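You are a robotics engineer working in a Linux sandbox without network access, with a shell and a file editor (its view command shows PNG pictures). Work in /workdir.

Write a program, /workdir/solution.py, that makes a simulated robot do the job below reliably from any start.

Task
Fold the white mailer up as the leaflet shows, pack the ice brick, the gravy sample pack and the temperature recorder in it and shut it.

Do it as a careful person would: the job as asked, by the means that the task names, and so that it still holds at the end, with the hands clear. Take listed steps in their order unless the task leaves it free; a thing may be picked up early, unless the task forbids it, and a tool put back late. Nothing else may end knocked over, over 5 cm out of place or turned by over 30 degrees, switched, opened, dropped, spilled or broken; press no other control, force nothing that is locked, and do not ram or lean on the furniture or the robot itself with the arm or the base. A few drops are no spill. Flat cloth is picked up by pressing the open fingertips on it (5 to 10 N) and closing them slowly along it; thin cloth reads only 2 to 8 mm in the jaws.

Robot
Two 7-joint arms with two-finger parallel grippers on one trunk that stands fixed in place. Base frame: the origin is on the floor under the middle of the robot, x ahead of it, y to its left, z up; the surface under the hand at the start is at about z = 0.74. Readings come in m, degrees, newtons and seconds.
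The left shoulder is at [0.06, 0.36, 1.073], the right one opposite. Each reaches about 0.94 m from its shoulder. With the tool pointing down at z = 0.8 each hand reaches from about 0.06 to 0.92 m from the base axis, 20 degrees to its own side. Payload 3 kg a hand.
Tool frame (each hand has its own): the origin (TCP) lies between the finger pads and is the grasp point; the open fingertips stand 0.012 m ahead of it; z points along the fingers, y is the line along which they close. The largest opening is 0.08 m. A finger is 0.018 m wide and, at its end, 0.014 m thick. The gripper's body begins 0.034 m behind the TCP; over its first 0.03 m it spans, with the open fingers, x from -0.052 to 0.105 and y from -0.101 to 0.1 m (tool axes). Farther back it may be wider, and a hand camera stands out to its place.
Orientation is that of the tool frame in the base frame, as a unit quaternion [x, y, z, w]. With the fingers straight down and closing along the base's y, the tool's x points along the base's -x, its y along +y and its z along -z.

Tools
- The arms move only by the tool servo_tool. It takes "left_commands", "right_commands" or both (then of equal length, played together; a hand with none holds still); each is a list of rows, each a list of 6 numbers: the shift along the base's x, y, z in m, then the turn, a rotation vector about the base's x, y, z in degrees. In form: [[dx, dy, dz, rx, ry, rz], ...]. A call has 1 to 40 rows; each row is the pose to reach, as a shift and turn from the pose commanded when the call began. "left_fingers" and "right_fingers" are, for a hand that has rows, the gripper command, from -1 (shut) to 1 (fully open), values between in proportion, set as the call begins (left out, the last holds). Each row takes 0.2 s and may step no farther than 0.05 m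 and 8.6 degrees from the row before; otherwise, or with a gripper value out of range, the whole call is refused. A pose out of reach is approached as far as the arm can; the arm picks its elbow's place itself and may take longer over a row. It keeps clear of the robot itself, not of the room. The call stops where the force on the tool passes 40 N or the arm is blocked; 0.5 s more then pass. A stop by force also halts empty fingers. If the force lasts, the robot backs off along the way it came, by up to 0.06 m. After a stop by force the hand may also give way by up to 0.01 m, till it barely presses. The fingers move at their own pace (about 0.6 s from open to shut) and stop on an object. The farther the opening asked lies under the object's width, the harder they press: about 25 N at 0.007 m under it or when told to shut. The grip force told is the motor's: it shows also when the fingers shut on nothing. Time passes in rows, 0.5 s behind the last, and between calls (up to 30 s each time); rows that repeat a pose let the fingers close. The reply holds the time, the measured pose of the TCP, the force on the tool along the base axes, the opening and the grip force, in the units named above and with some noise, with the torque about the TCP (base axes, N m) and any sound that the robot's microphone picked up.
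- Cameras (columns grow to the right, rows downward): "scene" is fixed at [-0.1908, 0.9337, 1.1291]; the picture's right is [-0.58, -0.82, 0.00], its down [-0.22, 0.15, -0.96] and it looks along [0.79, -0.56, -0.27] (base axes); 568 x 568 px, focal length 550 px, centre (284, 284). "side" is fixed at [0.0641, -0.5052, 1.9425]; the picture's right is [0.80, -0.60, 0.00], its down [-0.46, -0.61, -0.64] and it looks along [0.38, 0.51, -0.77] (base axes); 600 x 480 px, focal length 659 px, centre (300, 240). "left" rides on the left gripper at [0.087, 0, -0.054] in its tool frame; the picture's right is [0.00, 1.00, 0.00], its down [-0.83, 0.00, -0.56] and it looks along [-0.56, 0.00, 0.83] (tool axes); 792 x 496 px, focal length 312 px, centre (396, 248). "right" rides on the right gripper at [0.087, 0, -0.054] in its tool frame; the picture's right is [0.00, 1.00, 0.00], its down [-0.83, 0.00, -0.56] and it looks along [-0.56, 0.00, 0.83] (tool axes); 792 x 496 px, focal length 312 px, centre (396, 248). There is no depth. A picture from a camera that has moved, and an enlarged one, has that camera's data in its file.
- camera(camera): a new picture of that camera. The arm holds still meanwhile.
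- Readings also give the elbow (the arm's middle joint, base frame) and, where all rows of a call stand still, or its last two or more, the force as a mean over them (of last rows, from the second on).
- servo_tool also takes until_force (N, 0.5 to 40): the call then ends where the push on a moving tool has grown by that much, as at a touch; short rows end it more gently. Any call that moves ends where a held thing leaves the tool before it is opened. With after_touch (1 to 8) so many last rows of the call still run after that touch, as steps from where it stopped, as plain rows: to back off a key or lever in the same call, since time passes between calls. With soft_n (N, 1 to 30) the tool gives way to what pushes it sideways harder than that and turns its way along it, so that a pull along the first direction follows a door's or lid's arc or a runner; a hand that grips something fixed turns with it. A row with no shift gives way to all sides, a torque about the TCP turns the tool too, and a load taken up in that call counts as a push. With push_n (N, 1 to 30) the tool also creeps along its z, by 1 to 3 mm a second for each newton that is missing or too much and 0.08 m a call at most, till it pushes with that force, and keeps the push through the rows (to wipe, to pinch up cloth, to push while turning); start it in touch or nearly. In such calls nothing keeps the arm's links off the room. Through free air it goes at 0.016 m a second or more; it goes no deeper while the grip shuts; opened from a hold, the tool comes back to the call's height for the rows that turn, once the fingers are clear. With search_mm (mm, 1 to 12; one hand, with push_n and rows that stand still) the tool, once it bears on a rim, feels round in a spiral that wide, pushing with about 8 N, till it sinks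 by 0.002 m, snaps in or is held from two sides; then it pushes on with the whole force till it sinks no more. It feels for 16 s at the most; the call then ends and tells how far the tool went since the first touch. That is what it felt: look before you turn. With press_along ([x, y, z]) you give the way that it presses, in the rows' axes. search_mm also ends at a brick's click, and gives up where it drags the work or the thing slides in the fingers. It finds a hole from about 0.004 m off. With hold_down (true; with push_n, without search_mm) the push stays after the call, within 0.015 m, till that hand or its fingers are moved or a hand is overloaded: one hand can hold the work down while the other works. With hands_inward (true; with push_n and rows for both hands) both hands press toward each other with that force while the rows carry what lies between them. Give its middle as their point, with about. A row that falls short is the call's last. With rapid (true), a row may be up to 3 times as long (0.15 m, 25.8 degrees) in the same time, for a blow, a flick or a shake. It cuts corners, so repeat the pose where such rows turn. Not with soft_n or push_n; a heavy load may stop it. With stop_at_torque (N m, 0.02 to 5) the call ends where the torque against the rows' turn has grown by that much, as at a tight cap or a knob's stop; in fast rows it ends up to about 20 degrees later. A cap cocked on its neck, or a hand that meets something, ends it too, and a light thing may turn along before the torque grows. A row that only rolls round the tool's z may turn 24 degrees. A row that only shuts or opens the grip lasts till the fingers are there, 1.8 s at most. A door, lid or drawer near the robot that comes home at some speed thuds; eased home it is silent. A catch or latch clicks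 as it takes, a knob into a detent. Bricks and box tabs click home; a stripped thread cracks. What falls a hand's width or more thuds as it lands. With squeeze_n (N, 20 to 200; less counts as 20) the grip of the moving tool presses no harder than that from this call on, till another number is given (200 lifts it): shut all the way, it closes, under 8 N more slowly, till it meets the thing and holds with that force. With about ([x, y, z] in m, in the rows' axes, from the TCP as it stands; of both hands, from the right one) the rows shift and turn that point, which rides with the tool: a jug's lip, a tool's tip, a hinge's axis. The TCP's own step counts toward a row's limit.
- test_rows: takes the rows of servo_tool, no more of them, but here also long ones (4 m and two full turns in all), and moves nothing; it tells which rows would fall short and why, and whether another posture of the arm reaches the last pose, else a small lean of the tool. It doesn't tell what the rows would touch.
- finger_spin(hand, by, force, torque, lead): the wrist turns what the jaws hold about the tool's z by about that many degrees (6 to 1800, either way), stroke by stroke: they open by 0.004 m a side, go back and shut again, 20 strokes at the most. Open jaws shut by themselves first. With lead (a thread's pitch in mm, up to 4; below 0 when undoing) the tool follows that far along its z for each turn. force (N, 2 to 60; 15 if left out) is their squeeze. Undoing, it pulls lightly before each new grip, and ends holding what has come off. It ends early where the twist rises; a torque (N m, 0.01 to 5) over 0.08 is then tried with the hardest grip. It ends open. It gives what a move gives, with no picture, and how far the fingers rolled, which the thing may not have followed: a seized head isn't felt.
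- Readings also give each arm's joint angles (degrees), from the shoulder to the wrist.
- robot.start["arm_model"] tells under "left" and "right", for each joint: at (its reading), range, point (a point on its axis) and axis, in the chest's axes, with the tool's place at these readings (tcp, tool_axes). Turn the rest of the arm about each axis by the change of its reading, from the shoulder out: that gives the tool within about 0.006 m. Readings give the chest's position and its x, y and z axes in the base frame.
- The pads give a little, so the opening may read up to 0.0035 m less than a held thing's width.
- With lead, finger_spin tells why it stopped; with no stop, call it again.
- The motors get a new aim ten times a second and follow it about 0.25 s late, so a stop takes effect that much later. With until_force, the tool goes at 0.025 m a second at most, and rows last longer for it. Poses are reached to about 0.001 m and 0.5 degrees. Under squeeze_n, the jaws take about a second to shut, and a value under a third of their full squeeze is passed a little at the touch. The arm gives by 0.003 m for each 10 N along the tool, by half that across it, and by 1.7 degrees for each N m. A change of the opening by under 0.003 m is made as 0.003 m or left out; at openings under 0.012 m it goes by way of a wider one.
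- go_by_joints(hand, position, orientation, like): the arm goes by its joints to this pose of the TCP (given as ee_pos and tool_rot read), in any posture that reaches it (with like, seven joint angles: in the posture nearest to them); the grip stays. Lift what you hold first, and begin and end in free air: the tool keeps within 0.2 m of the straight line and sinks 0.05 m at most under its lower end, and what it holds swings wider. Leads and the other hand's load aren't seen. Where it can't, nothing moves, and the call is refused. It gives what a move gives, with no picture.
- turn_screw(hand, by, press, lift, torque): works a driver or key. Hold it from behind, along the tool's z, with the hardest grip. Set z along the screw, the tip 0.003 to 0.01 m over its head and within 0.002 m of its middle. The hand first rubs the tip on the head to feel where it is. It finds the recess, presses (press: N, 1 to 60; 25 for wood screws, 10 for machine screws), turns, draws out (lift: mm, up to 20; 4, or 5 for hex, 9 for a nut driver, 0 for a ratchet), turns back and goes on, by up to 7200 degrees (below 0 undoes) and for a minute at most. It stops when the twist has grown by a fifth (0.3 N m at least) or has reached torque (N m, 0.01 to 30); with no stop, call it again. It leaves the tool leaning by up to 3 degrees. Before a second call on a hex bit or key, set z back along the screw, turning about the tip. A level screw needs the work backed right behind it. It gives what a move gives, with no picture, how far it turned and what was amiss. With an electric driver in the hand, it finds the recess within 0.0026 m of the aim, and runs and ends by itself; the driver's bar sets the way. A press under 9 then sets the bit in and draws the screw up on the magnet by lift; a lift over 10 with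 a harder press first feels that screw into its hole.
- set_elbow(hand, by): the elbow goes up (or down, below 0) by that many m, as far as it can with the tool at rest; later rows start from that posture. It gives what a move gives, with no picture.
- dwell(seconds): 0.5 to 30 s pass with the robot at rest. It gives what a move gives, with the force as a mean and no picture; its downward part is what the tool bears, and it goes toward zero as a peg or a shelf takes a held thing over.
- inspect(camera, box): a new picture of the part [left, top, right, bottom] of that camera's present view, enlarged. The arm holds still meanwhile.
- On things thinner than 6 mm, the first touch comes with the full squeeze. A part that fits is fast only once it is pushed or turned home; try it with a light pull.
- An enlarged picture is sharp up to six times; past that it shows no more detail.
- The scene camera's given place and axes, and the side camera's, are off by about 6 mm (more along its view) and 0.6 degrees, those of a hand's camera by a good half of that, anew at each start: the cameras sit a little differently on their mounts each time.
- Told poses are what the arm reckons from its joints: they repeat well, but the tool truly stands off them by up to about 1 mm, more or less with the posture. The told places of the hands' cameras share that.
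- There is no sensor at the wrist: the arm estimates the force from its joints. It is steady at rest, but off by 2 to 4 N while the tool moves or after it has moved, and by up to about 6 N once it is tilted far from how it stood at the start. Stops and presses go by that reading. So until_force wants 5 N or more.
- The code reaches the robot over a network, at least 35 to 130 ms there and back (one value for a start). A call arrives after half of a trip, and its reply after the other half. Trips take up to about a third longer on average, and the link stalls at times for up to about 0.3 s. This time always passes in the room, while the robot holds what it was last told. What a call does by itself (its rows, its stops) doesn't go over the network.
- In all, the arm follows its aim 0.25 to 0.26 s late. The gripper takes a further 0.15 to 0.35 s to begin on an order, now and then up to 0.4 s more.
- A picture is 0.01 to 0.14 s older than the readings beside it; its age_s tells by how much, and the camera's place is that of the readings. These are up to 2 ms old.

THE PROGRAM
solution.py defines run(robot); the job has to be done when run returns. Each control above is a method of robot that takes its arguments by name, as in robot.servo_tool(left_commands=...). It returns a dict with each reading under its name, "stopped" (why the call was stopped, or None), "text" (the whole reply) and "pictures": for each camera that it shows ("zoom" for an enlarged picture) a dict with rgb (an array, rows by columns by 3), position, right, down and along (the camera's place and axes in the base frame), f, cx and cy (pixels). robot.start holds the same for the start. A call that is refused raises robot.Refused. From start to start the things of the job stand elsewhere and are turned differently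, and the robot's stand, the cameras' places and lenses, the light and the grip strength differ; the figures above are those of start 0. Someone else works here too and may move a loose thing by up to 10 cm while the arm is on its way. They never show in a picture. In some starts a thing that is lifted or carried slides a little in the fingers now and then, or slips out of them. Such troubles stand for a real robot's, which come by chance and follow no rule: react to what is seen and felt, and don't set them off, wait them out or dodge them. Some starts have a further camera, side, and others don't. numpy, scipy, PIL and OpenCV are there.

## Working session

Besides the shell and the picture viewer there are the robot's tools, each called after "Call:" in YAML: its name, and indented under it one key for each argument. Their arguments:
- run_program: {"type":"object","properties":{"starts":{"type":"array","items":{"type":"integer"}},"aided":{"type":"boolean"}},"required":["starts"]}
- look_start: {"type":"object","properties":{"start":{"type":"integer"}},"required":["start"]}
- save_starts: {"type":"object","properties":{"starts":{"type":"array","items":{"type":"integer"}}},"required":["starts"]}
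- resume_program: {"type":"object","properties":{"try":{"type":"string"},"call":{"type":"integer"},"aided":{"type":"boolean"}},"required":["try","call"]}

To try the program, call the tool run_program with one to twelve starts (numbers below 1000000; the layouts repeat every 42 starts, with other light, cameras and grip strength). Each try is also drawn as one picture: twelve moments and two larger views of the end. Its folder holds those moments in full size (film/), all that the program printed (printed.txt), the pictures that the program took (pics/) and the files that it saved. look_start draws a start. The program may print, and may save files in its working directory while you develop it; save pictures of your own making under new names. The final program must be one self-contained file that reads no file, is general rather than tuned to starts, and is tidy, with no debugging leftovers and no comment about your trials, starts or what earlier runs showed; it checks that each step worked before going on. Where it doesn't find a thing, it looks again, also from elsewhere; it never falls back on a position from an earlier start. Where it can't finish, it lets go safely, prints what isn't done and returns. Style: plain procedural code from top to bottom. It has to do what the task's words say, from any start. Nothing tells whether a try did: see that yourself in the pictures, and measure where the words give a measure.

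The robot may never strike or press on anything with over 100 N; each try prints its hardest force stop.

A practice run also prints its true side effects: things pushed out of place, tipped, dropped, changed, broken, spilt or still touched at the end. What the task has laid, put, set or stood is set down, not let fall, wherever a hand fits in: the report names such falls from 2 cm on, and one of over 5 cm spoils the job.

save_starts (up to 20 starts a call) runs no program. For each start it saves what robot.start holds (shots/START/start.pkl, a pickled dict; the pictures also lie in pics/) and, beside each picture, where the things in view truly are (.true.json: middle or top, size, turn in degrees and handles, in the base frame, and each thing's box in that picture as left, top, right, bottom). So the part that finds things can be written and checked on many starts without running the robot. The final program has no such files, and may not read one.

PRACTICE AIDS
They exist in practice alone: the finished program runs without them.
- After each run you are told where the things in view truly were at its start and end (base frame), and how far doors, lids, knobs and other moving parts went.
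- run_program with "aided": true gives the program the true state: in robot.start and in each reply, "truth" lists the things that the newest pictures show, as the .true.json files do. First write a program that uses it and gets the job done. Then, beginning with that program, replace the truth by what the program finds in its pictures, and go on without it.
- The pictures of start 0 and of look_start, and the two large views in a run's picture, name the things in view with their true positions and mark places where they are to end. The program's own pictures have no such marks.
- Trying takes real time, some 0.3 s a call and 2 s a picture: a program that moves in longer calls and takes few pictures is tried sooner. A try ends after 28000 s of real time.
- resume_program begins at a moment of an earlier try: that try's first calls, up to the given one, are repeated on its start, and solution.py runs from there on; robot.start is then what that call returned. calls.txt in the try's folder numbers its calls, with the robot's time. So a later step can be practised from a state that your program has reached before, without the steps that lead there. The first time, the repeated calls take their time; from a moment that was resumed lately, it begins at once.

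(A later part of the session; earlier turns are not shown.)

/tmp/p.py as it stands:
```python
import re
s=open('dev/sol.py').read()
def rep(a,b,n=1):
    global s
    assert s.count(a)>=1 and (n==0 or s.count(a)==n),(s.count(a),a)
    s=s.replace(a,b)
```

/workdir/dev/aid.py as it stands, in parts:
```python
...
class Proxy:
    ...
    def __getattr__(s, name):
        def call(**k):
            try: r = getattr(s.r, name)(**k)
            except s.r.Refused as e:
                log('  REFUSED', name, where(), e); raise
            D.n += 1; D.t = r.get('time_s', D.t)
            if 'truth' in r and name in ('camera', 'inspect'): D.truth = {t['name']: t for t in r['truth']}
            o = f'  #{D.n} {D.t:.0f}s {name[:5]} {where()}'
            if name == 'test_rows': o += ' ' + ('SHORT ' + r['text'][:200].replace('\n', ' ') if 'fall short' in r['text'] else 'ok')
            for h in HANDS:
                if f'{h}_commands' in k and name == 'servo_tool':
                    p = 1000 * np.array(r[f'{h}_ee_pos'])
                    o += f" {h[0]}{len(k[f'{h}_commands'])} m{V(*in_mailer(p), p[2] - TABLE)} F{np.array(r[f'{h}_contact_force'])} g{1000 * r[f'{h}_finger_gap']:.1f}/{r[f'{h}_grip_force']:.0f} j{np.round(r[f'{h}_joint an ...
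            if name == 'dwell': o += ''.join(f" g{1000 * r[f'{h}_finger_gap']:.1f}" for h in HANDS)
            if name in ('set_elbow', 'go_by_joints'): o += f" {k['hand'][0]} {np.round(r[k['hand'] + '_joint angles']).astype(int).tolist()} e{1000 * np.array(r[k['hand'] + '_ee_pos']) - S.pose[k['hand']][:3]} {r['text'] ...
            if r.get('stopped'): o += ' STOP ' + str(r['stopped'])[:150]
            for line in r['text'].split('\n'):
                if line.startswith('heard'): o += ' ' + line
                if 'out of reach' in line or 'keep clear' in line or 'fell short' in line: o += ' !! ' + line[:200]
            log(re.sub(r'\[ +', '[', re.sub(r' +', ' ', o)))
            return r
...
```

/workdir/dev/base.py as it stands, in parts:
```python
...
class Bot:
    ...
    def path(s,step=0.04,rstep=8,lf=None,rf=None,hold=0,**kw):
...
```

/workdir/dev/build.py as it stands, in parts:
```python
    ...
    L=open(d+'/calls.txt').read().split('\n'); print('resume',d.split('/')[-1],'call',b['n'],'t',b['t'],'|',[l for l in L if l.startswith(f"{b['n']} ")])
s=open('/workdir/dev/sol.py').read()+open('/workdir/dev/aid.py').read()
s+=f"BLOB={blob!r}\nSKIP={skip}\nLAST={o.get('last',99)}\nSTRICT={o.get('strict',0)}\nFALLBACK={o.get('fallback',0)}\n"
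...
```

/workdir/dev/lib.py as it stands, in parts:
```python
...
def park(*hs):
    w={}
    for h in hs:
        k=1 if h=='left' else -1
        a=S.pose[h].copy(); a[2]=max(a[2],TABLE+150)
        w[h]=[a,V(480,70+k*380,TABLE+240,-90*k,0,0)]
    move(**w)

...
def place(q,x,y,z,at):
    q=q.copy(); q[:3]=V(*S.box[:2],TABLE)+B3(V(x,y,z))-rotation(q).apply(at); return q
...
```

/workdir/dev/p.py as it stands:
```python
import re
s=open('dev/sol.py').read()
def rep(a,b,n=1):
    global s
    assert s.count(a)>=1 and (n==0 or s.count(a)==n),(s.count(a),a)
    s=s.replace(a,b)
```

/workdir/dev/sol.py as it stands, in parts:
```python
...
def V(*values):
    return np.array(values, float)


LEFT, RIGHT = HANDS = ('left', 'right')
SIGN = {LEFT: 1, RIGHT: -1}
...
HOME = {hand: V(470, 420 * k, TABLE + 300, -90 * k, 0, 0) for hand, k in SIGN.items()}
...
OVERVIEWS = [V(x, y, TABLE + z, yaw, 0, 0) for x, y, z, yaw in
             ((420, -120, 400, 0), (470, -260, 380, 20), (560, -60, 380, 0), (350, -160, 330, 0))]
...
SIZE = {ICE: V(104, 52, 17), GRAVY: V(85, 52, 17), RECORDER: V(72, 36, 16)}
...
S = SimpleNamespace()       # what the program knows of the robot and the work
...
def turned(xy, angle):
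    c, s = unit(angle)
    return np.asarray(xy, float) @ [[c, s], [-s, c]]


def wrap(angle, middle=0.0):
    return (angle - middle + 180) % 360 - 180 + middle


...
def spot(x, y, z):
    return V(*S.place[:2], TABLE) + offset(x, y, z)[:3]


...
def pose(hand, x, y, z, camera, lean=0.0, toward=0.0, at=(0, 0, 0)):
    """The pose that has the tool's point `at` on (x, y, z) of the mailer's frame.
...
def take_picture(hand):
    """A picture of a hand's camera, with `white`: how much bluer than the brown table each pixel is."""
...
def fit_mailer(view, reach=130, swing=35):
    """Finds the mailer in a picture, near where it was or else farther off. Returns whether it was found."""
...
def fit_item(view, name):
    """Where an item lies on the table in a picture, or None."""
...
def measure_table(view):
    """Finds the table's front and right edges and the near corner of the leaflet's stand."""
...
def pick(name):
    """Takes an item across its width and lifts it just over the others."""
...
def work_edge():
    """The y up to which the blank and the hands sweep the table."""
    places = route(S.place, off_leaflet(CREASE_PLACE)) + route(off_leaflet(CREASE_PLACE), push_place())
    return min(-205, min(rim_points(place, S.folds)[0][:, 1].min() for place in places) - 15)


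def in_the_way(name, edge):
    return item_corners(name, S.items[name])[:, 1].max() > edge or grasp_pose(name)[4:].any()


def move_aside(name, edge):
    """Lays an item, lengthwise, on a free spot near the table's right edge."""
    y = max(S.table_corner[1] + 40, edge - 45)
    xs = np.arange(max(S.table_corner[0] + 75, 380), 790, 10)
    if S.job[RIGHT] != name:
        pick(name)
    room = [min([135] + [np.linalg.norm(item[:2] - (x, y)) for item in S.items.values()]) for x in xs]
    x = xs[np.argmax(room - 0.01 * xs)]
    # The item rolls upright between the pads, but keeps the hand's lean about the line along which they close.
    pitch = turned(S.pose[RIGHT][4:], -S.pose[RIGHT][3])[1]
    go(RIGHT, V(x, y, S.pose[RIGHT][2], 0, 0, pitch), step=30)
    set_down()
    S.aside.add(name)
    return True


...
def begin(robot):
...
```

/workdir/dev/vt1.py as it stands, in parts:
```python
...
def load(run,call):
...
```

View /workdir/runs/111_start183/film.png

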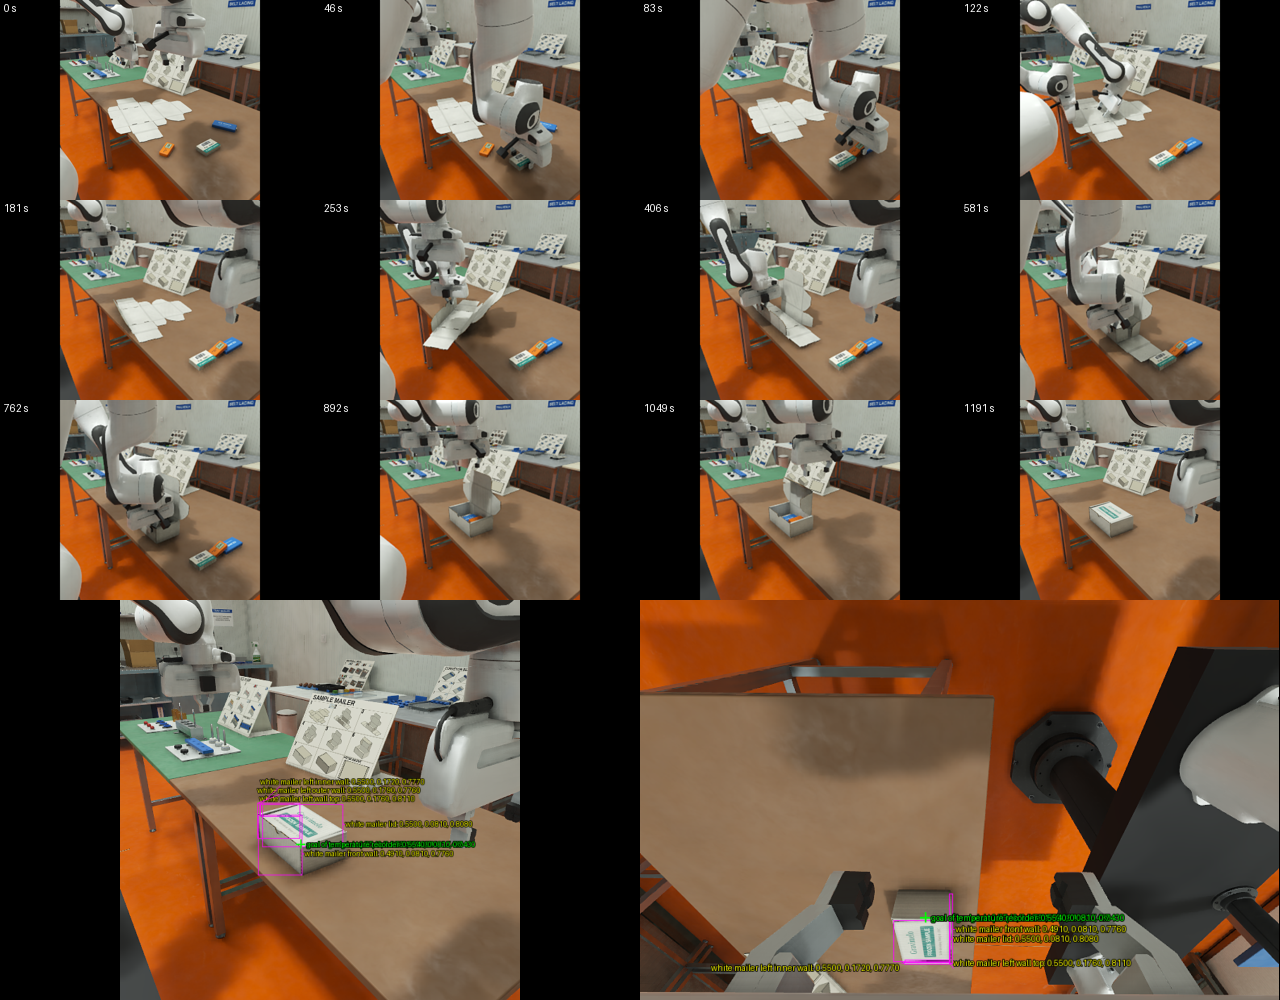

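```bash
cd /workdir; python3 - <<'EOF'
from PIL import Image, ImageDraw
import glob, json, os, numpy as np
starts=[168,173,176,181,183,184,186,193,170,174,199,205]
print(sorted(os.listdir('runs/111_start183/pics'))[-12:])
W=320
out=Image.new('RGB',(W*4,W*3))
for i,s in enumerate(starts):
    f=sorted(glob.glob(f'runs/111_start{s}/film/11_*.png'))[0]
    im=Image.open(f).convert('RGB'); 
    if i==0: print(im.size)
    im=im.resize((W,W*im.size[1]//im.size[0]))
    ImageDraw.Draw(im).text((4,4),str(s),fill=(255,255,0))
    out.paste(im,(W*(i%4),W*(i//4)))
out.save('dev/end111.png')
out=Image.new('RGB',(420*3,263*4))
for i,s in enumerate(starts):
    f=sorted(glob.glob(f'runs/111_start{s}/pics/*.png')+glob.glob(f'runs/111_start{s}/pics/*.jpg'))[-1]
    im=Image.open(f).convert('RGB'); w,h=im.size
    im=im.crop((w//2-210,h//2-131,w//2+210,h//2+132))
    ImageDraw.Draw(im).text((4,4),str(s)+' '+os.path.basename(f),fill=(255,255,0))
    out.paste(im,(420*(i%3),263*(i//3)))
out.save('dev/end111b.png')
EOF
```

```text
['466_right.json', '466_right.png', '474_right.json', '474_right.png', '480_left.json', '480_left.png', '488_left.json', '488_left.png', '495_right.json', '495_right.png', '511_right.json', '511_right.png']
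(640, 400)
```

View /workdir/dev/end111.png

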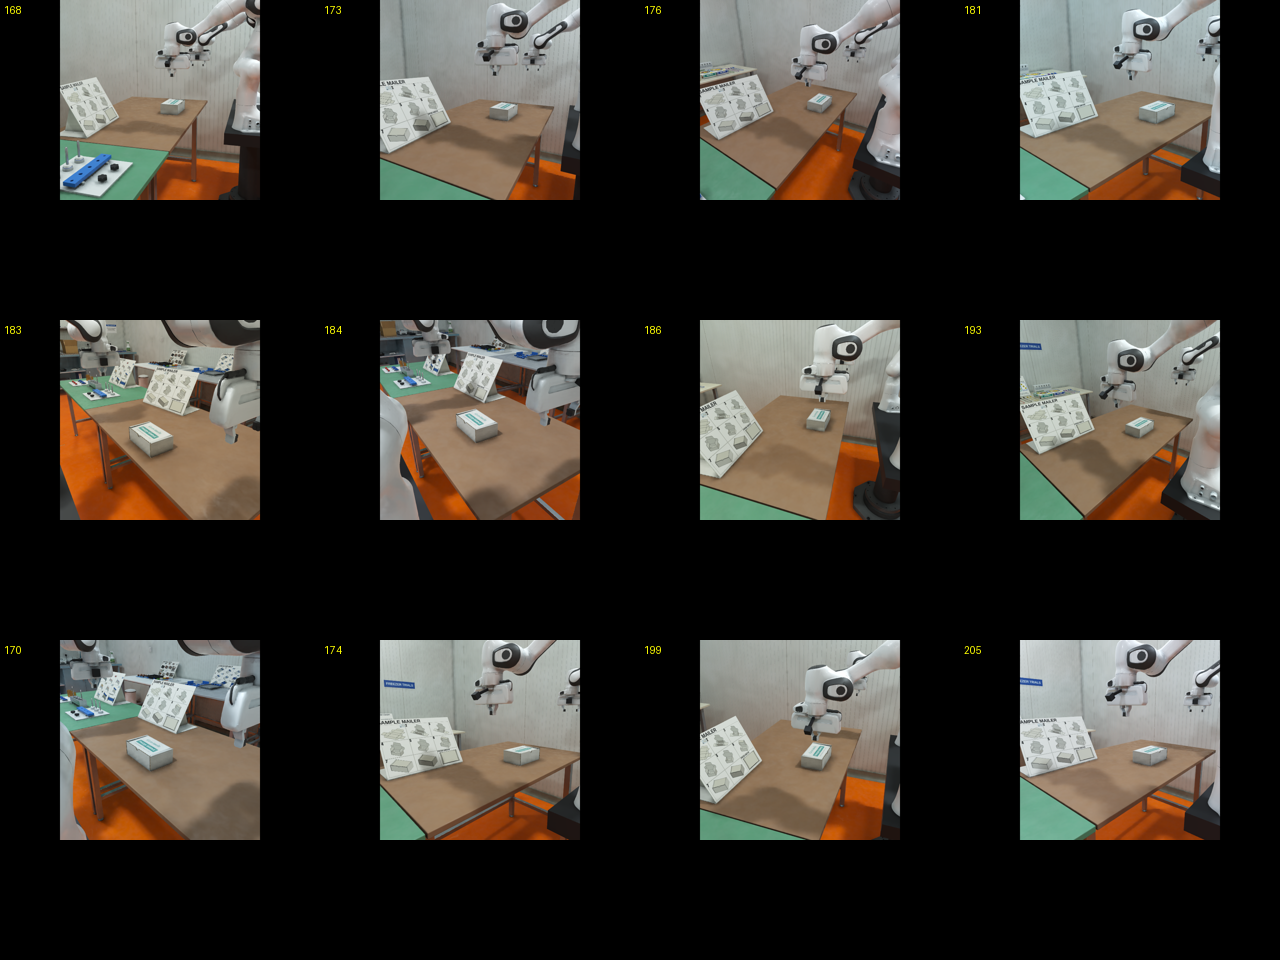

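View /workdir/dev/end111b.png

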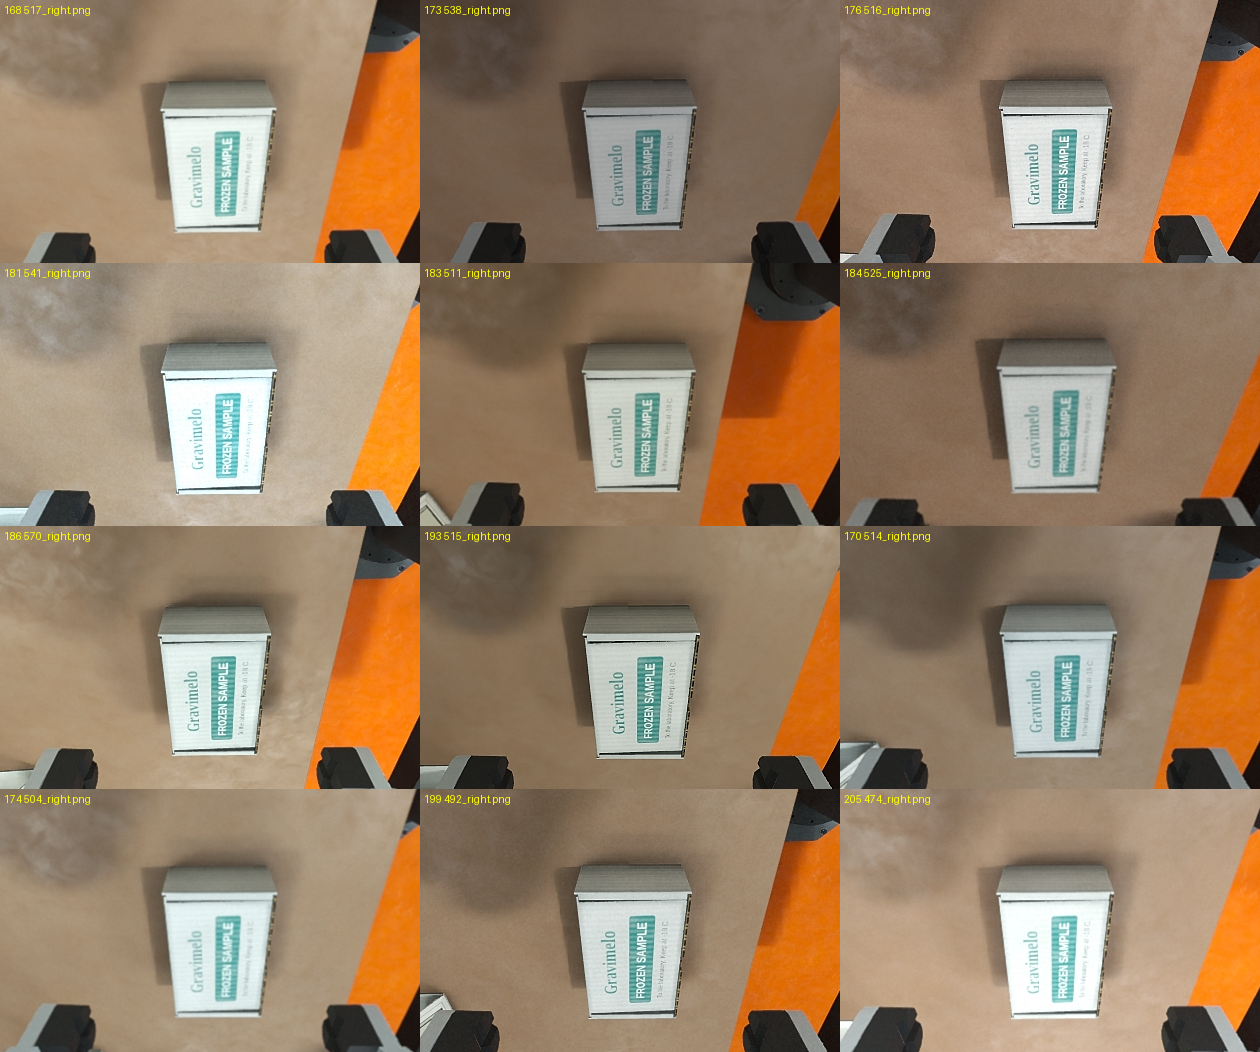

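```bash
cd /workdir; python3 - <<'EOF'
from PIL import Image, ImageDraw
import glob, os
def sheet(s, lo, hi, name, cols=5, w=256):
    fs=[f for f in sorted(glob.glob(f'runs/111_start{s}/pics/*.png')) if lo<=int(os.path.basename(f)[:3])<=hi]
    h=w*496//792
    out=Image.new('RGB',(w*cols,h*((len(fs)+cols-1)//cols)))
    for i,f in enumerate(fs):
        im=Image.open(f).convert('RGB').resize((w,h)); ImageDraw.Draw(im).text((3,3),os.path.basename(f),fill=(255,255,0))
        out.paste(im,(w*(i%cols),h*(i//cols)))
    out.save(name); print(s,len(fs))
sheet(183,325,475,'dev/s183.png')
sheet(186,0,999,'dev/s186.png',cols=8,w=190)
EOF
for s in 183 186 174; do ls runs/111_start$s/film | tr '\n' ' '; echo; done
```

```text
183 21
186 58
00_0s.png 01_46s.png 02_83s.png 03_122s.png 04_181s.png 05_253s.png 06_406s.png 07_581s.png 08_762s.png 09_892s.png 10_1049s.png 11_1191s.png 
00_0s.png 01_47s.png 02_95s.png 03_140s.png 04_202s.png 05_315s.png 06_446s.png 07_684s.png 08_804s.png 09_943s.png 10_1164s.png 11_1302s.png 
00_0s.png 01_45s.png 02_81s.png 03_137s.png 04_190s.png 05_267s.png 06_381s.png 07_536s.png 08_706s.png 09_870s.png 10_1019s.png 11_1166s.png 
```

View /workdir/dev/s183.png

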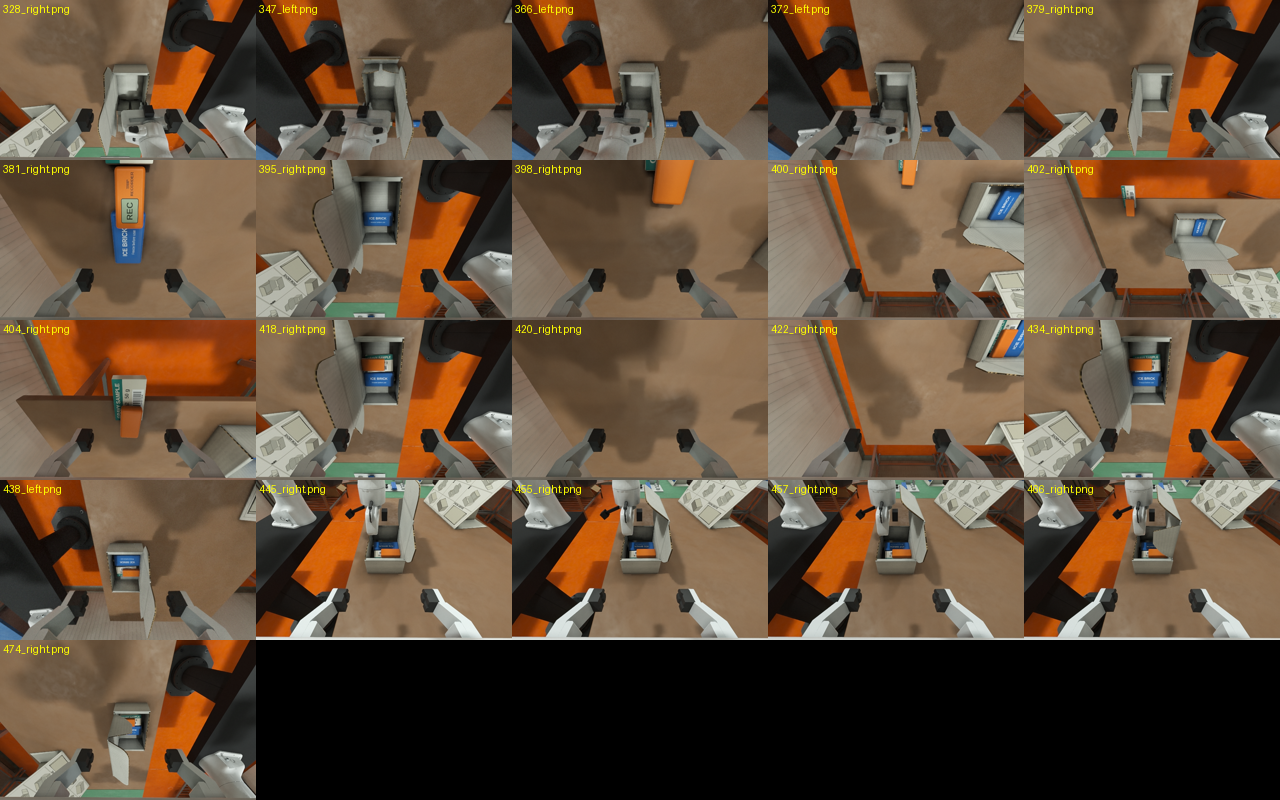

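View /workdir/dev/s186.png

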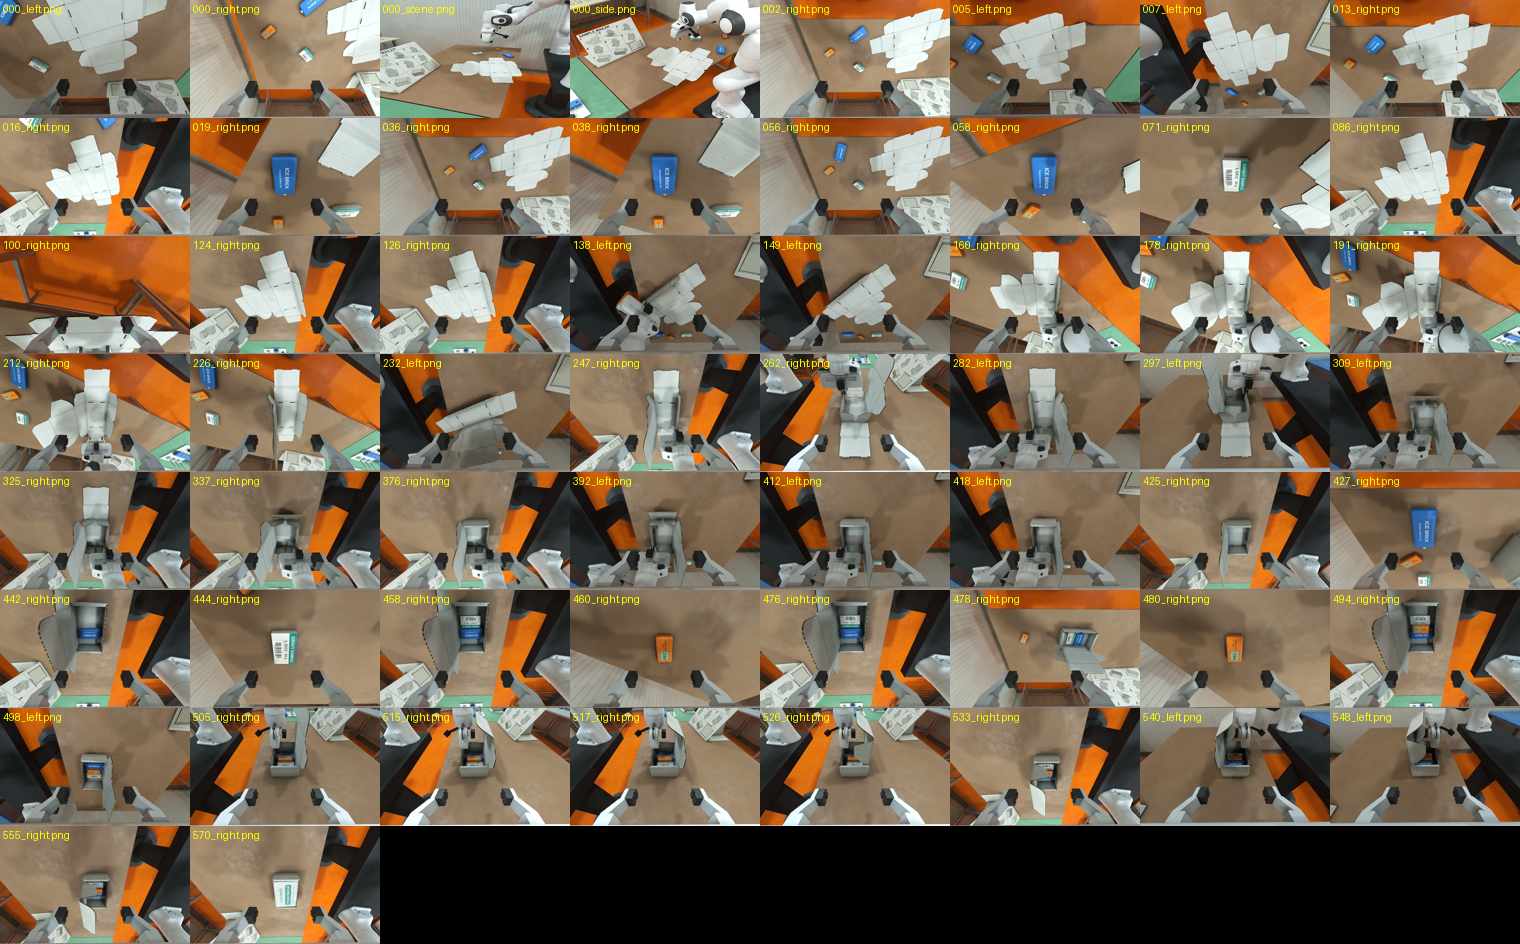

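```bash
cd /workdir; python3 - <<'EOF'
from PIL import Image, ImageDraw
import glob, os, json
def sheet(s, lo, hi, name, cols=5, w=256):
    fs=[f for f in sorted(glob.glob(f'runs/111_start{s}/pics/*.png')) if lo<=int(os.path.basename(f)[:3])<=hi]
    h=w*496//792
    out=Image.new('RGB',(w*cols,h*((len(fs)+cols-1)//cols)))
    for i,f in enumerate(fs):
        im=Image.open(f).convert('RGB').resize((w,h)); ImageDraw.Draw(im).text((3,3),os.path.basename(f),fill=(255,255,0))
        out.paste(im,(w*(i%cols),h*(i//cols)))
        print(os.path.basename(f), json.load(open(f[:-3]+'json')).get('position'))
    out.save(name); print(s,len(fs))
sheet(183,1,90,'dev/s183.png',cols=4,w=380)
EOF
for n in 381 398 404; do python3 -c "import json;print($n,json.load(open('/workdir/runs/111_start183/pics/${n}_right.json'))['position'])"; done; sed -n 1,75p runs/111_start183/calls.txt | tr '\n' ';'
```

```text
002_right.png [0.3346, -0.1201, 1.1927]
005_left.png [0.3435, 0.2512, 1.0933]
007_left.png [0.5506, 0.4631, 1.0942]
012_right.png [0.3448, 0.1502, 1.0927]
015_right.png [0.4947, -0.0559, 1.0927]
018_right.png [0.5424, -0.2148, 0.8889]
031_right.png [0.8569, -0.2295, 0.892]
044_right.png [0.4123, -0.1769, 0.8876]
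057_right.png [0.49, -0.0533, 1.0932]
073_right.png [0.2862, 0.2543, 0.8413]
183 10
381 [0.6175, -0.2498, 0.8887]
398 [0.4672, -0.2495, 0.8888]
404 [0.3237, -0.2191, 0.8887]
1 3.2 s servo_tool;2 3.3 s camera;3 13.4 s servo_tool;4 13.5 s camera;5 16.9 s servo_tool;6 17.0 s camera;7 18.6 s servo_tool;8 20.0 s go_by_joints;9 22.8 s servo_tool;10 22.9 s camera;11 25.9 s servo_tool;12 26.0 s camera;13 33.8 s servo_tool;14 33.9 s camera;15 35.6 s servo_tool;16 37.8 s servo_tool;17 39.8 s servo_tool;18 40.9 s servo_tool;19 42.1 s servo_tool;20 44.1 s servo_tool;21 45.9 s servo_tool;22 47.3 s servo_tool;23 51.5 s servo_tool;24 51.6 s camera;25 52.9 s servo_tool;26 55.1 s servo_tool;27 57.5 s servo_tool;28 58.7 s servo_tool;29 62.3 s servo_tool;30 64.6 s servo_tool;31 66.4 s servo_tool;32 67.8 s servo_tool;33 70.8 s servo_tool;34 70.9 s camera;35 72.2 s servo_tool;36 74.4 s servo_tool;37 76.8 s servo_tool;38 78.0 s servo_tool;39 80.0 s servo_tool;40 81.5 s servo_tool;41 83.5 s servo_tool;42 84.9 s servo_tool;43 88.7 s servo_tool;44 88.8 s camera;45 89.2 s test_rows;46 89.3 s test_rows;47 92.7 s servo_tool;48 94.1 s go_by_joints;49 96.8 s servo_tool;50 99.8 s servo_tool;51 101.5 s servo_tool;52 103.7 s servo_tool;53 105.7 s servo_tool;54 114.2 s servo_tool;55 115.2 s servo_tool;56 115.3 s camera;57 117.3 s servo_tool;58 119.5 s servo_tool;59 122.5 s servo_tool;60 126.7 s servo_tool;61 128.7 s servo_tool;62 130.1 s servo_tool;63 132.7 s servo_tool;64 139.9 s servo_tool;65 146.5 s dwell;66 148.8 s servo_tool;67 150.6 s servo_tool;68 159.2 s servo_tool;69 160.2 s servo_tool;70 162.6 s servo_tool;71 164.0 s servo_tool;72 167.8 s servo_tool;73 168.8 s go_by_joints;74 169.9 s go_by_joints;75 174.4 s servo_tool;
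```

View /workdir/dev/s183.png

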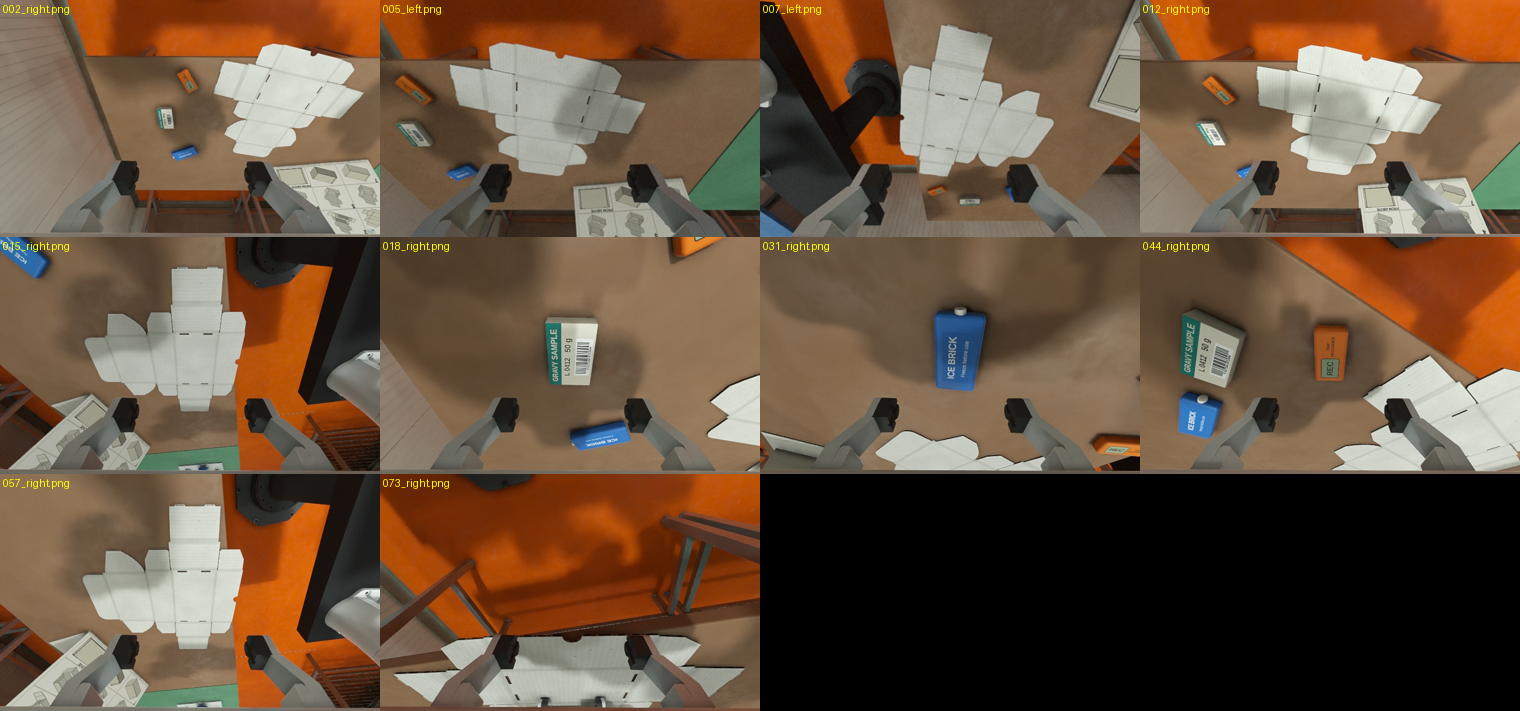

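```bash
cd /workdir; grep -n "^def take_picture" -A22 dev/sol.py; grep -n "^def note" -A10 dev/sol.py; ls dev/*.py | tr '\n' ' '; cat runs/111_start183/pics/002_right.json; nproc; ls -d runs/*start* | wc -l
```

```text
501:def take_picture(hand):
502-    """A picture of a hand's camera, with `white`: how much bluer than the brown table each pixel is."""
503-    picture = S.robot.camera(camera=hand)['pictures'][hand]
504-    view = SimpleNamespace(hand=hand, rgb=picture['rgb'].astype(np.float32), position=1000 * np.array(picture['position']),
505-                           axes=np.array([picture['right'], picture['down'], picture['along']], float),
506-                           focal=picture['f'], centre=V(picture['cx'], picture['cy']) - 0.5)
507-    view.hidden = robot_mask(view)
508-    if hand not in S.brown:
509-        pixels = project(view, table_grid(range(410, 880, 8), range(-270, 600, 8))).reshape(-1, 2)
510-        colours = np.stack([sample(np.where(view.hidden, np.nan, view.rgb[..., c]), pixels) for c in range(3)], 1)
511-        colours = colours[~np.isnan(colours[:, 0])]
512-        blueness = colours[:, 2] / (colours[:, 0] + 1)
513-        S.brown[hand] = np.median(colours[np.abs(blueness - np.percentile(blueness, 20)) < 0.05], 0)
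514-    red, _, blue = S.brown[hand]
515-    view.white = cv2.GaussianBlur(view.rgb[..., 2] - view.rgb[..., 0] * blue / red, (0, 0), 0.7) / red
516-    view.white[view.hidden] = np.nan
517-    return view
518-
519-
520-# ---------------------------------------------------------------- finding the mailer
521-
522-def edge_pixels(view, place, folds):
523-    """Where the rim of the faces that are turned to the camera lies in a picture, and the way out of each face."""
259:def note(reply):
260-    S.reply = reply
261-    S.clicks += sum(line.count('click') for line in reply['text'].split('\n') if line.startswith('heard'))
262-
263-
264-def dwell(seconds):
265-    note(S.robot.dwell(seconds=seconds))
266-
267-
268-def rows_for(hand, poses):
269-    start = S.pose[hand]
dev/aid.py dev/arm.py dev/base.py dev/body.py dev/body_pack.py dev/build.py dev/dry.py dev/dry2.py dev/ev.py dev/geom0.py dev/kin.py dev/lib.py dev/lib_071.py dev/model.py dev/mont.py dev/p.py dev/rect0.py dev/s_f.py dev/s_f2.py dev/sol.py dev/sol_075.py dev/sol_078.py dev/sol_084.py dev/sol_085.py dev/sol_088.py dev/sol_091.py dev/sol_093.py dev/sol_095.py dev/sol_097.py dev/sol_098.py dev/sol_100.py dev/sol_103.py dev/sol_106.py dev/sol_109.py dev/sol_111.py dev/vreg.py dev/vt0.py dev/vt1.py dev/x_90.py dev/x_90b.py dev/x_drop.py dev/x_ice.py dev/x_pile.py {"position": [0.3346, -0.1201, 1.1927], "right": [0.0012, 1.0, 0.0004], "down": [0.828, -0.0012, 0.5606], "along": [0.5606, -0.0003, -0.8281], "f": 311.7, "cx": 396.0, "cy": 248.0, "age_s": 0.039}2
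238
```

```bash
cd /workdir; python3 - <<'EOF'
exec(open('/workdir/dev/p.py').read())
rep('''def move_aside(name, edge):
    """Lays an item, lengthwise, on a free spot near the table's right edge."""
    y = max(S.table_corner[1] + 40, edge - 45)
    xs = np.arange(max(S.table_corner[0] + 75, 380), 790, 10)
    if S.job[RIGHT] != name:
        pick(name)
    room = [min([135] + [np.linalg.norm(item[:2] - (x, y)) for item in S.items.values()]) for x in xs]
    x = xs[np.argmax(room - 0.01 * xs)]
''', '''def free_spot(name, edge):
    """The nearest spot along the table's right edge where an item and the open fingers keep well off the other items."""
    y = max(S.table_corner[1] + 40, edge - 45)
    xs = np.arange(max(S.table_corner[0] + 75, 380), 800, 5)
    room = np.full(len(xs), 35.0)
    for other, item in S.items.items():
        grid = np.stack(np.meshgrid(*[np.linspace(-0.5, 0.5, 9)] * 2), -1).reshape(-1, 2)
        points = item[:2] + turned(grid * SIZE[other][:2], item[2])
        gaps = np.maximum(np.abs(points[:, :1] - xs) - SIZE[name][0] / 2, np.abs(points[:, 1:] - y) - 30)
        room = np.minimum(room, gaps.min(0))
    return xs[np.argmax(room)], y


def move_aside(name, edge):
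    """Lays an item, lengthwise, on a free spot."""
    if S.job[RIGHT] != name:
        pick(name)
    x, y = free_spot(name, edge)
''')
open('/workdir/dev/sol.py','w').write(s)
EOF
cat > dev/park.py <<'EOF'
import sys, glob, json, re, os, pickle, numpy as np
from PIL import Image
from types import SimpleNamespace
sys.path.insert(0,'/workdir/dev')
import sol as M
from sol import *
if not os.path.exists('dev/park.pkl'):
    runs={}
    for f in sorted(glob.glob('runs/*/pics/002_right.json')):
        j=json.load(open(f))
        if abs(j['position'][2]-1.1927)<0.004 and abs(j['position'][1]+0.12)<0.004: runs[int(re.search(r'start(\d+)',f)[1])%42]=f
    data={}
    for lay,f in sorted(runs.items()):
        j=json.load(open(f)); j['rgb']=np.array(Image.open(f[:-4]+'png').convert('RGB'))
        start={f'{h}_ee_pos':[0.4,0.3*k,1.1] for h,k in SIGN.items()}; start.update({f'{h}_tool_rot':[0,1,0,0] for h in HANDS}); start.update({f'{h}_finger_gap':0.08 for h in HANDS})
        start.update({f'{h}_elbow':[0,0.35*k,1.4] for h,k in SIGN.items()})
        begin(SimpleNamespace(start=start,camera=lambda camera:{'pictures':{camera:j}}))
        S.pose[RIGHT]=OVERVIEWS[0]; S.pose[LEFT]=HOME[LEFT]
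        try:
            v=take_picture(RIGHT); ok=fit_mailer(v,310,180); S.place[2]=wrap(S.place[2]); measure_table(v)
            items={n:i for n in SIZE if (i:=fit_item(v,n)) is not None}
            data[lay]=(S.table_corner.copy(),work_edge(),items)
        except Exception as e: print(lay,'ERR',repr(e)); raise
    pickle.dump(data,open('dev/park.pkl','wb'))
data=pickle.load(open('dev/park.pkl','rb'))
def pts(n,i,k=15):
    g=np.stack(np.meshgrid(*[np.linspace(-.5,.5,k)]*2),-1).reshape(-1,2); return i[:2]+turned(g*SIZE[n][:2],i[2])
def old(name,edge):
    y=max(S.table_corner[1]+40,edge-45); xs=np.arange(max(S.table_corner[0]+75,380),790,10)
    room=[min([135]+[np.linalg.norm(i[:2]-(x,y)) for i in S.items.values()]) for x in xs]
    return xs[np.argmax(room-0.01*xs)],y
for lay,(corner,edge,items) in data.items():
    line=f'{lay:2d} c{corner} e{edge:.0f} n{len(items)}'
    for rule in (old,M.free_spot):
        S.table_corner=corner; S.items={n:i.copy() for n,i in items.items()}; txt=''
        for n in sorted(S.items,key=lambda n:S.items[n][1]):
            if in_the_way(n,edge):
                del S.items[n]; x,y=rule(n,edge); me=V(x,y,0)
                gap=min([999]+[np.linalg.norm(pts(n,me)[:,None]-pts(o,i)[None],axis=2).min() for o,i in S.items.items()])
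                S.items[n]=me; txt+=f' {n[0]}{x:.0f}({gap:.0f})'
        line+=f' |{txt:36s}'
    print(line)
EOF
time timeout 200 python3 dev/park.py
```

```text
real	3m20.016s
user	2m26.687s
sys	0m51.645s
```

```bash
cd /workdir; ls shots | wc -l; python3 - <<'EOF'
import re
s=open('dev/park.py').read()
s=s.replace("""v=take_picture(RIGHT); ok=fit_mailer(v,310,180); S.place[2]=wrap(S.place[2]); measure_table(v)
            items={n:i for n in SIZE if (i:=fit_item(v,n)) is not None}
""","""T={}
            for g in glob.glob(f'shots/{lay}/pics/*.true.json'):
                t=json.load(open(g)); t=t if isinstance(t,list) else t.get('things',t.get('truth'))
                for e in t: T[e['name']]=e
            if not all(n in T for n in list(SIZE)+['white mailer']): print(lay,'incomplete'); continue
            m=T['white mailer']; S.place=V(1000*m['centre'][0],1000*m['centre'][1],wrap(m['yaw']+90))
            v=take_picture(RIGHT); M.first_hits=lambda view,p,*a:(np.full(len(p),-1),); measure_table(v); S.leaflet=V(760,330)
            items={n:V(1000*T[n]['centre'][0],1000*T[n]['centre'][1],T[n]['yaw']) for n in SIZE}
""")
open('dev/park.py','w').write(s)
EOF
head -c 500 $(ls shots/15/pics/*.true.json | head -1); echo; time OMP_NUM_THREADS=1 timeout 60 python3 dev/park.py
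```

```text
32
{"time_s": 0.0, "things": [{"name": "white mailer", "centre": [0.535, 0.204, 0.741], "size": [0.196, 0.118, 0.003], "yaw": -102.0, "tilt": 0, "foot_top_z": [0.74, 0.743], "box": [297, 87, 501, 233]}, {"name": "ice brick", "centre": [0.819, -0.145, 0.748], "size": [0.109, 0.052, 0.017], "yaw": -64.0, "tilt": 0, "foot_top_z": [0.74, 0.757], "box": [131, 325, 208, 368]}, {"name": "white mailer inside", "top": [0.539, 0.203, 0.743], "size": [0.152, 0.091], "yaw": -102.0}, {"name": "gravy sample pack
32 incomplete
33 incomplete
34 incomplete
35 incomplete
36 incomplete
37 incomplete
38 incomplete
39 incomplete
40 incomplete
41 incomplete
 0 c[ 384. -496.] e-205 n3 | i459(70) t599(52) g739(62)          | i459(70) t584(37) g699(36)         
 1 c[ 304. -532.] e-205 n3 | i380(85) t700(55)                   | i380(85) t690(45)                  
 2 c[ 376. -560.] e-205 n3 | g451(60) i561(16)                   | g451(60) i796(36)                  
 3 c[ 324. -552.] e-205 n3 | t549(37)                            | t549(37)                           
 4 c[ 300. -492.] e-205 n3 | i380(93) t520(52) g660(62)          | i380(93) t505(37) g620(36)         
 5 c[ 304. -488.] e-205 n3 | i380(74) t600(56) g740(62)          | i380(74) t505(37) g620(36)         
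 6 c[ 328. -484.] e-205 n3 | g403(171) t543(62) i683(52)         | g403(171) t518(36) i643(37)        
 7 c[ 320. -488.] e-205 n3 | i395(146) g535(46) t675(62)         | i395(146) g525(36) t640(36)        
 8 c[ 384. -496.] e-205 n3 | i459(75) g599(46) t739(62)          | i459(75) g589(36) t704(36)         
 9 c[ 376. -540.] e-205 n3 | g711(57) t581(52)                   | g591(53) t706(36)                  
10 c[ 428. -468.] e-205 n3 | g503(170) t643(62) i783(52)         | g503(170) t618(36) i743(37)        
11 c[ 332. -464.] e-205 n3 | i407(176) t547(52) g687(62)         | i407(176) t532(37) g647(36)        
12 c[ 384. -472.] e-205 n3 | i459(266) t599(52) g739(62)         | i459(266) t584(37) g699(36)        
13 c[ 332. -484.] e-205 n3 | g577(36) i407(76) t717(62)          | g577(36) i407(76) t692(36)         
14 c[ 300. -452.] e-205 n3 | i380(209) g520(46) t660(62)         | i380(209) g510(36) t625(36)        
15 c[ 428. -516.] e-205 n3 | g553(74) i693(46) t783(2)           | g503(62) i633(36) t758(37)         
16 c[ 300. -496.] e-205 n3 | g480(65) i620(46) t760(52)          | g465(52) i595(36) t720(37)         
17 c[ 324. -536.] e-205 n3 | g499(34) i789(44) t639(62)          | g509(42) i639(36) t764(37)         
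18 c[ 380. -520.] e-205 n3 | i455(40) g715(64)                   | i455(40) g700(52)                  
19 c[ 376. -524.] e-205 n3 | i451(87) g591(46) t731(62)          | i451(87) g581(36) t696(36)         
20 c[ 332. -520.] e-205 n3 | t607(57) i407(76) g747(62)          | t507(56) i632(37) g762(36)         
21 c[ 380. -520.] e-205 n3 | i455(187) g595(46) t735(62)         | i455(187) g585(36) t700(36)        
22 c[ 304. -560.] e-205 n3 | t620(38) g380(35)                   | t380(44) g635(41)                  
23 c[ 384. -460.] e-205 n3 | i459(182) g599(46) t739(62)         | i459(182) g589(36) t704(36)        
24 c[ 376. -464.] e-205 n3 | t451(97) i591(52) g731(46)          | t451(97) i576(37) g706(36)         
25 c[ 328. -512.] e-205 n3 | i403(73) g693(52)                   | i403(73) g678(37)                  
26 c[ 300. -552.] e-205 n3 | g730(52) i530(61)                   | g720(48) i515(52)                  
27 c[ 328. -472.] e-205 n3 | i403(132) g543(46) t683(62)         | i403(132) g533(36) t648(36)        
28 c[ 328. -492.] e-205 n3 | t403(118) i543(52) g683(46)         | t403(118) i528(37) g658(36)        
29 c[ 428. -560.] e-205 n3 | g783(22)                            | g798(36)                           
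30 c[ 328. -488.] e-205 n3 | g403(159) t543(62) i683(52)         | g403(159) t518(36) i643(37)        
31 c[ 376. -560.] e-205 n3 | g781(33)                            | g796(38)                           
real	0m3.702s
user	0m3.336s
sys	0m0.261s
```

```bash
cd /workdir; cat > dev/park2.py <<'EOF'
import sys, inspect, numpy as np
sys.path.insert(0,'/workdir/dev')
import sol as M
from sol import *
def pts(n,i,k=9):
    g=np.stack(np.meshgrid(*[np.linspace(-.5,.5,k)]*2),-1).reshape(-1,2); return i[:2]+turned(g*SIZE[n][:2],i[2])
def gap(n,me): return min([999]+[np.linalg.norm(pts(n,me)[:,None]-pts(o,i)[None],axis=2).min() for o,i in S.items.items()])
def old(name,edge):
    y=max(S.table_corner[1]+40,edge-45); xs=np.arange(max(S.table_corner[0]+75,380),790,10)
    room=[min([135]+[np.linalg.norm(i[:2]-(x,y)) for i in S.items.values()]) for x in xs]
    return xs[np.argmax(room-0.01*xs)],y
rules={'old':old}
for cap in (25,30,35,45):
    ns=dict(vars(M)); exec(inspect.getsource(M.free_spot).replace('35.0',f'{cap}.0'),ns); rules[cap]=ns['free_spot']
rng=np.random.default_rng(0); res={k:[] for k in rules}
for _ in range(600):
    S.table_corner=V(rng.choice([302,328,380,428]),rng.uniform(-560,-450)); S.items={}
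    for n in SIZE:
        while True:
            me=V(S.table_corner[0]+rng.uniform(60,400),rng.uniform(-330,0),rng.uniform(-180,180))
            if gap(n,me)>50: S.items[n]=me; break
    items=dict(S.items)
    for k,rule in rules.items():
        S.items=dict(items); worst=999
        for n in sorted(S.items,key=lambda n:S.items[n][1]):
            if in_the_way(n,-205):
                del S.items[n]; me=V(*rule(n,-205),0); worst=min(worst,gap(n,me)); S.items[n]=me
        res[k].append(worst)
for k,r in res.items(): r=np.array(r); print(k,[(t,int((r<t).sum())) for t in (7,12,20,25)])
EOF
OMP_NUM_THREADS=1 timeout 50 python3 dev/park2.py
```

```text
old [(7, 10), (12, 16), (20, 37), (25, 56)]
25 [(7, 2), (12, 5), (20, 18), (25, 24)]
30 [(7, 4), (12, 7), (20, 20), (25, 27)]
35 [(7, 4), (12, 7), (20, 21), (25, 31)]
45 [(7, 3), (12, 6), (20, 24), (25, 33)]
```

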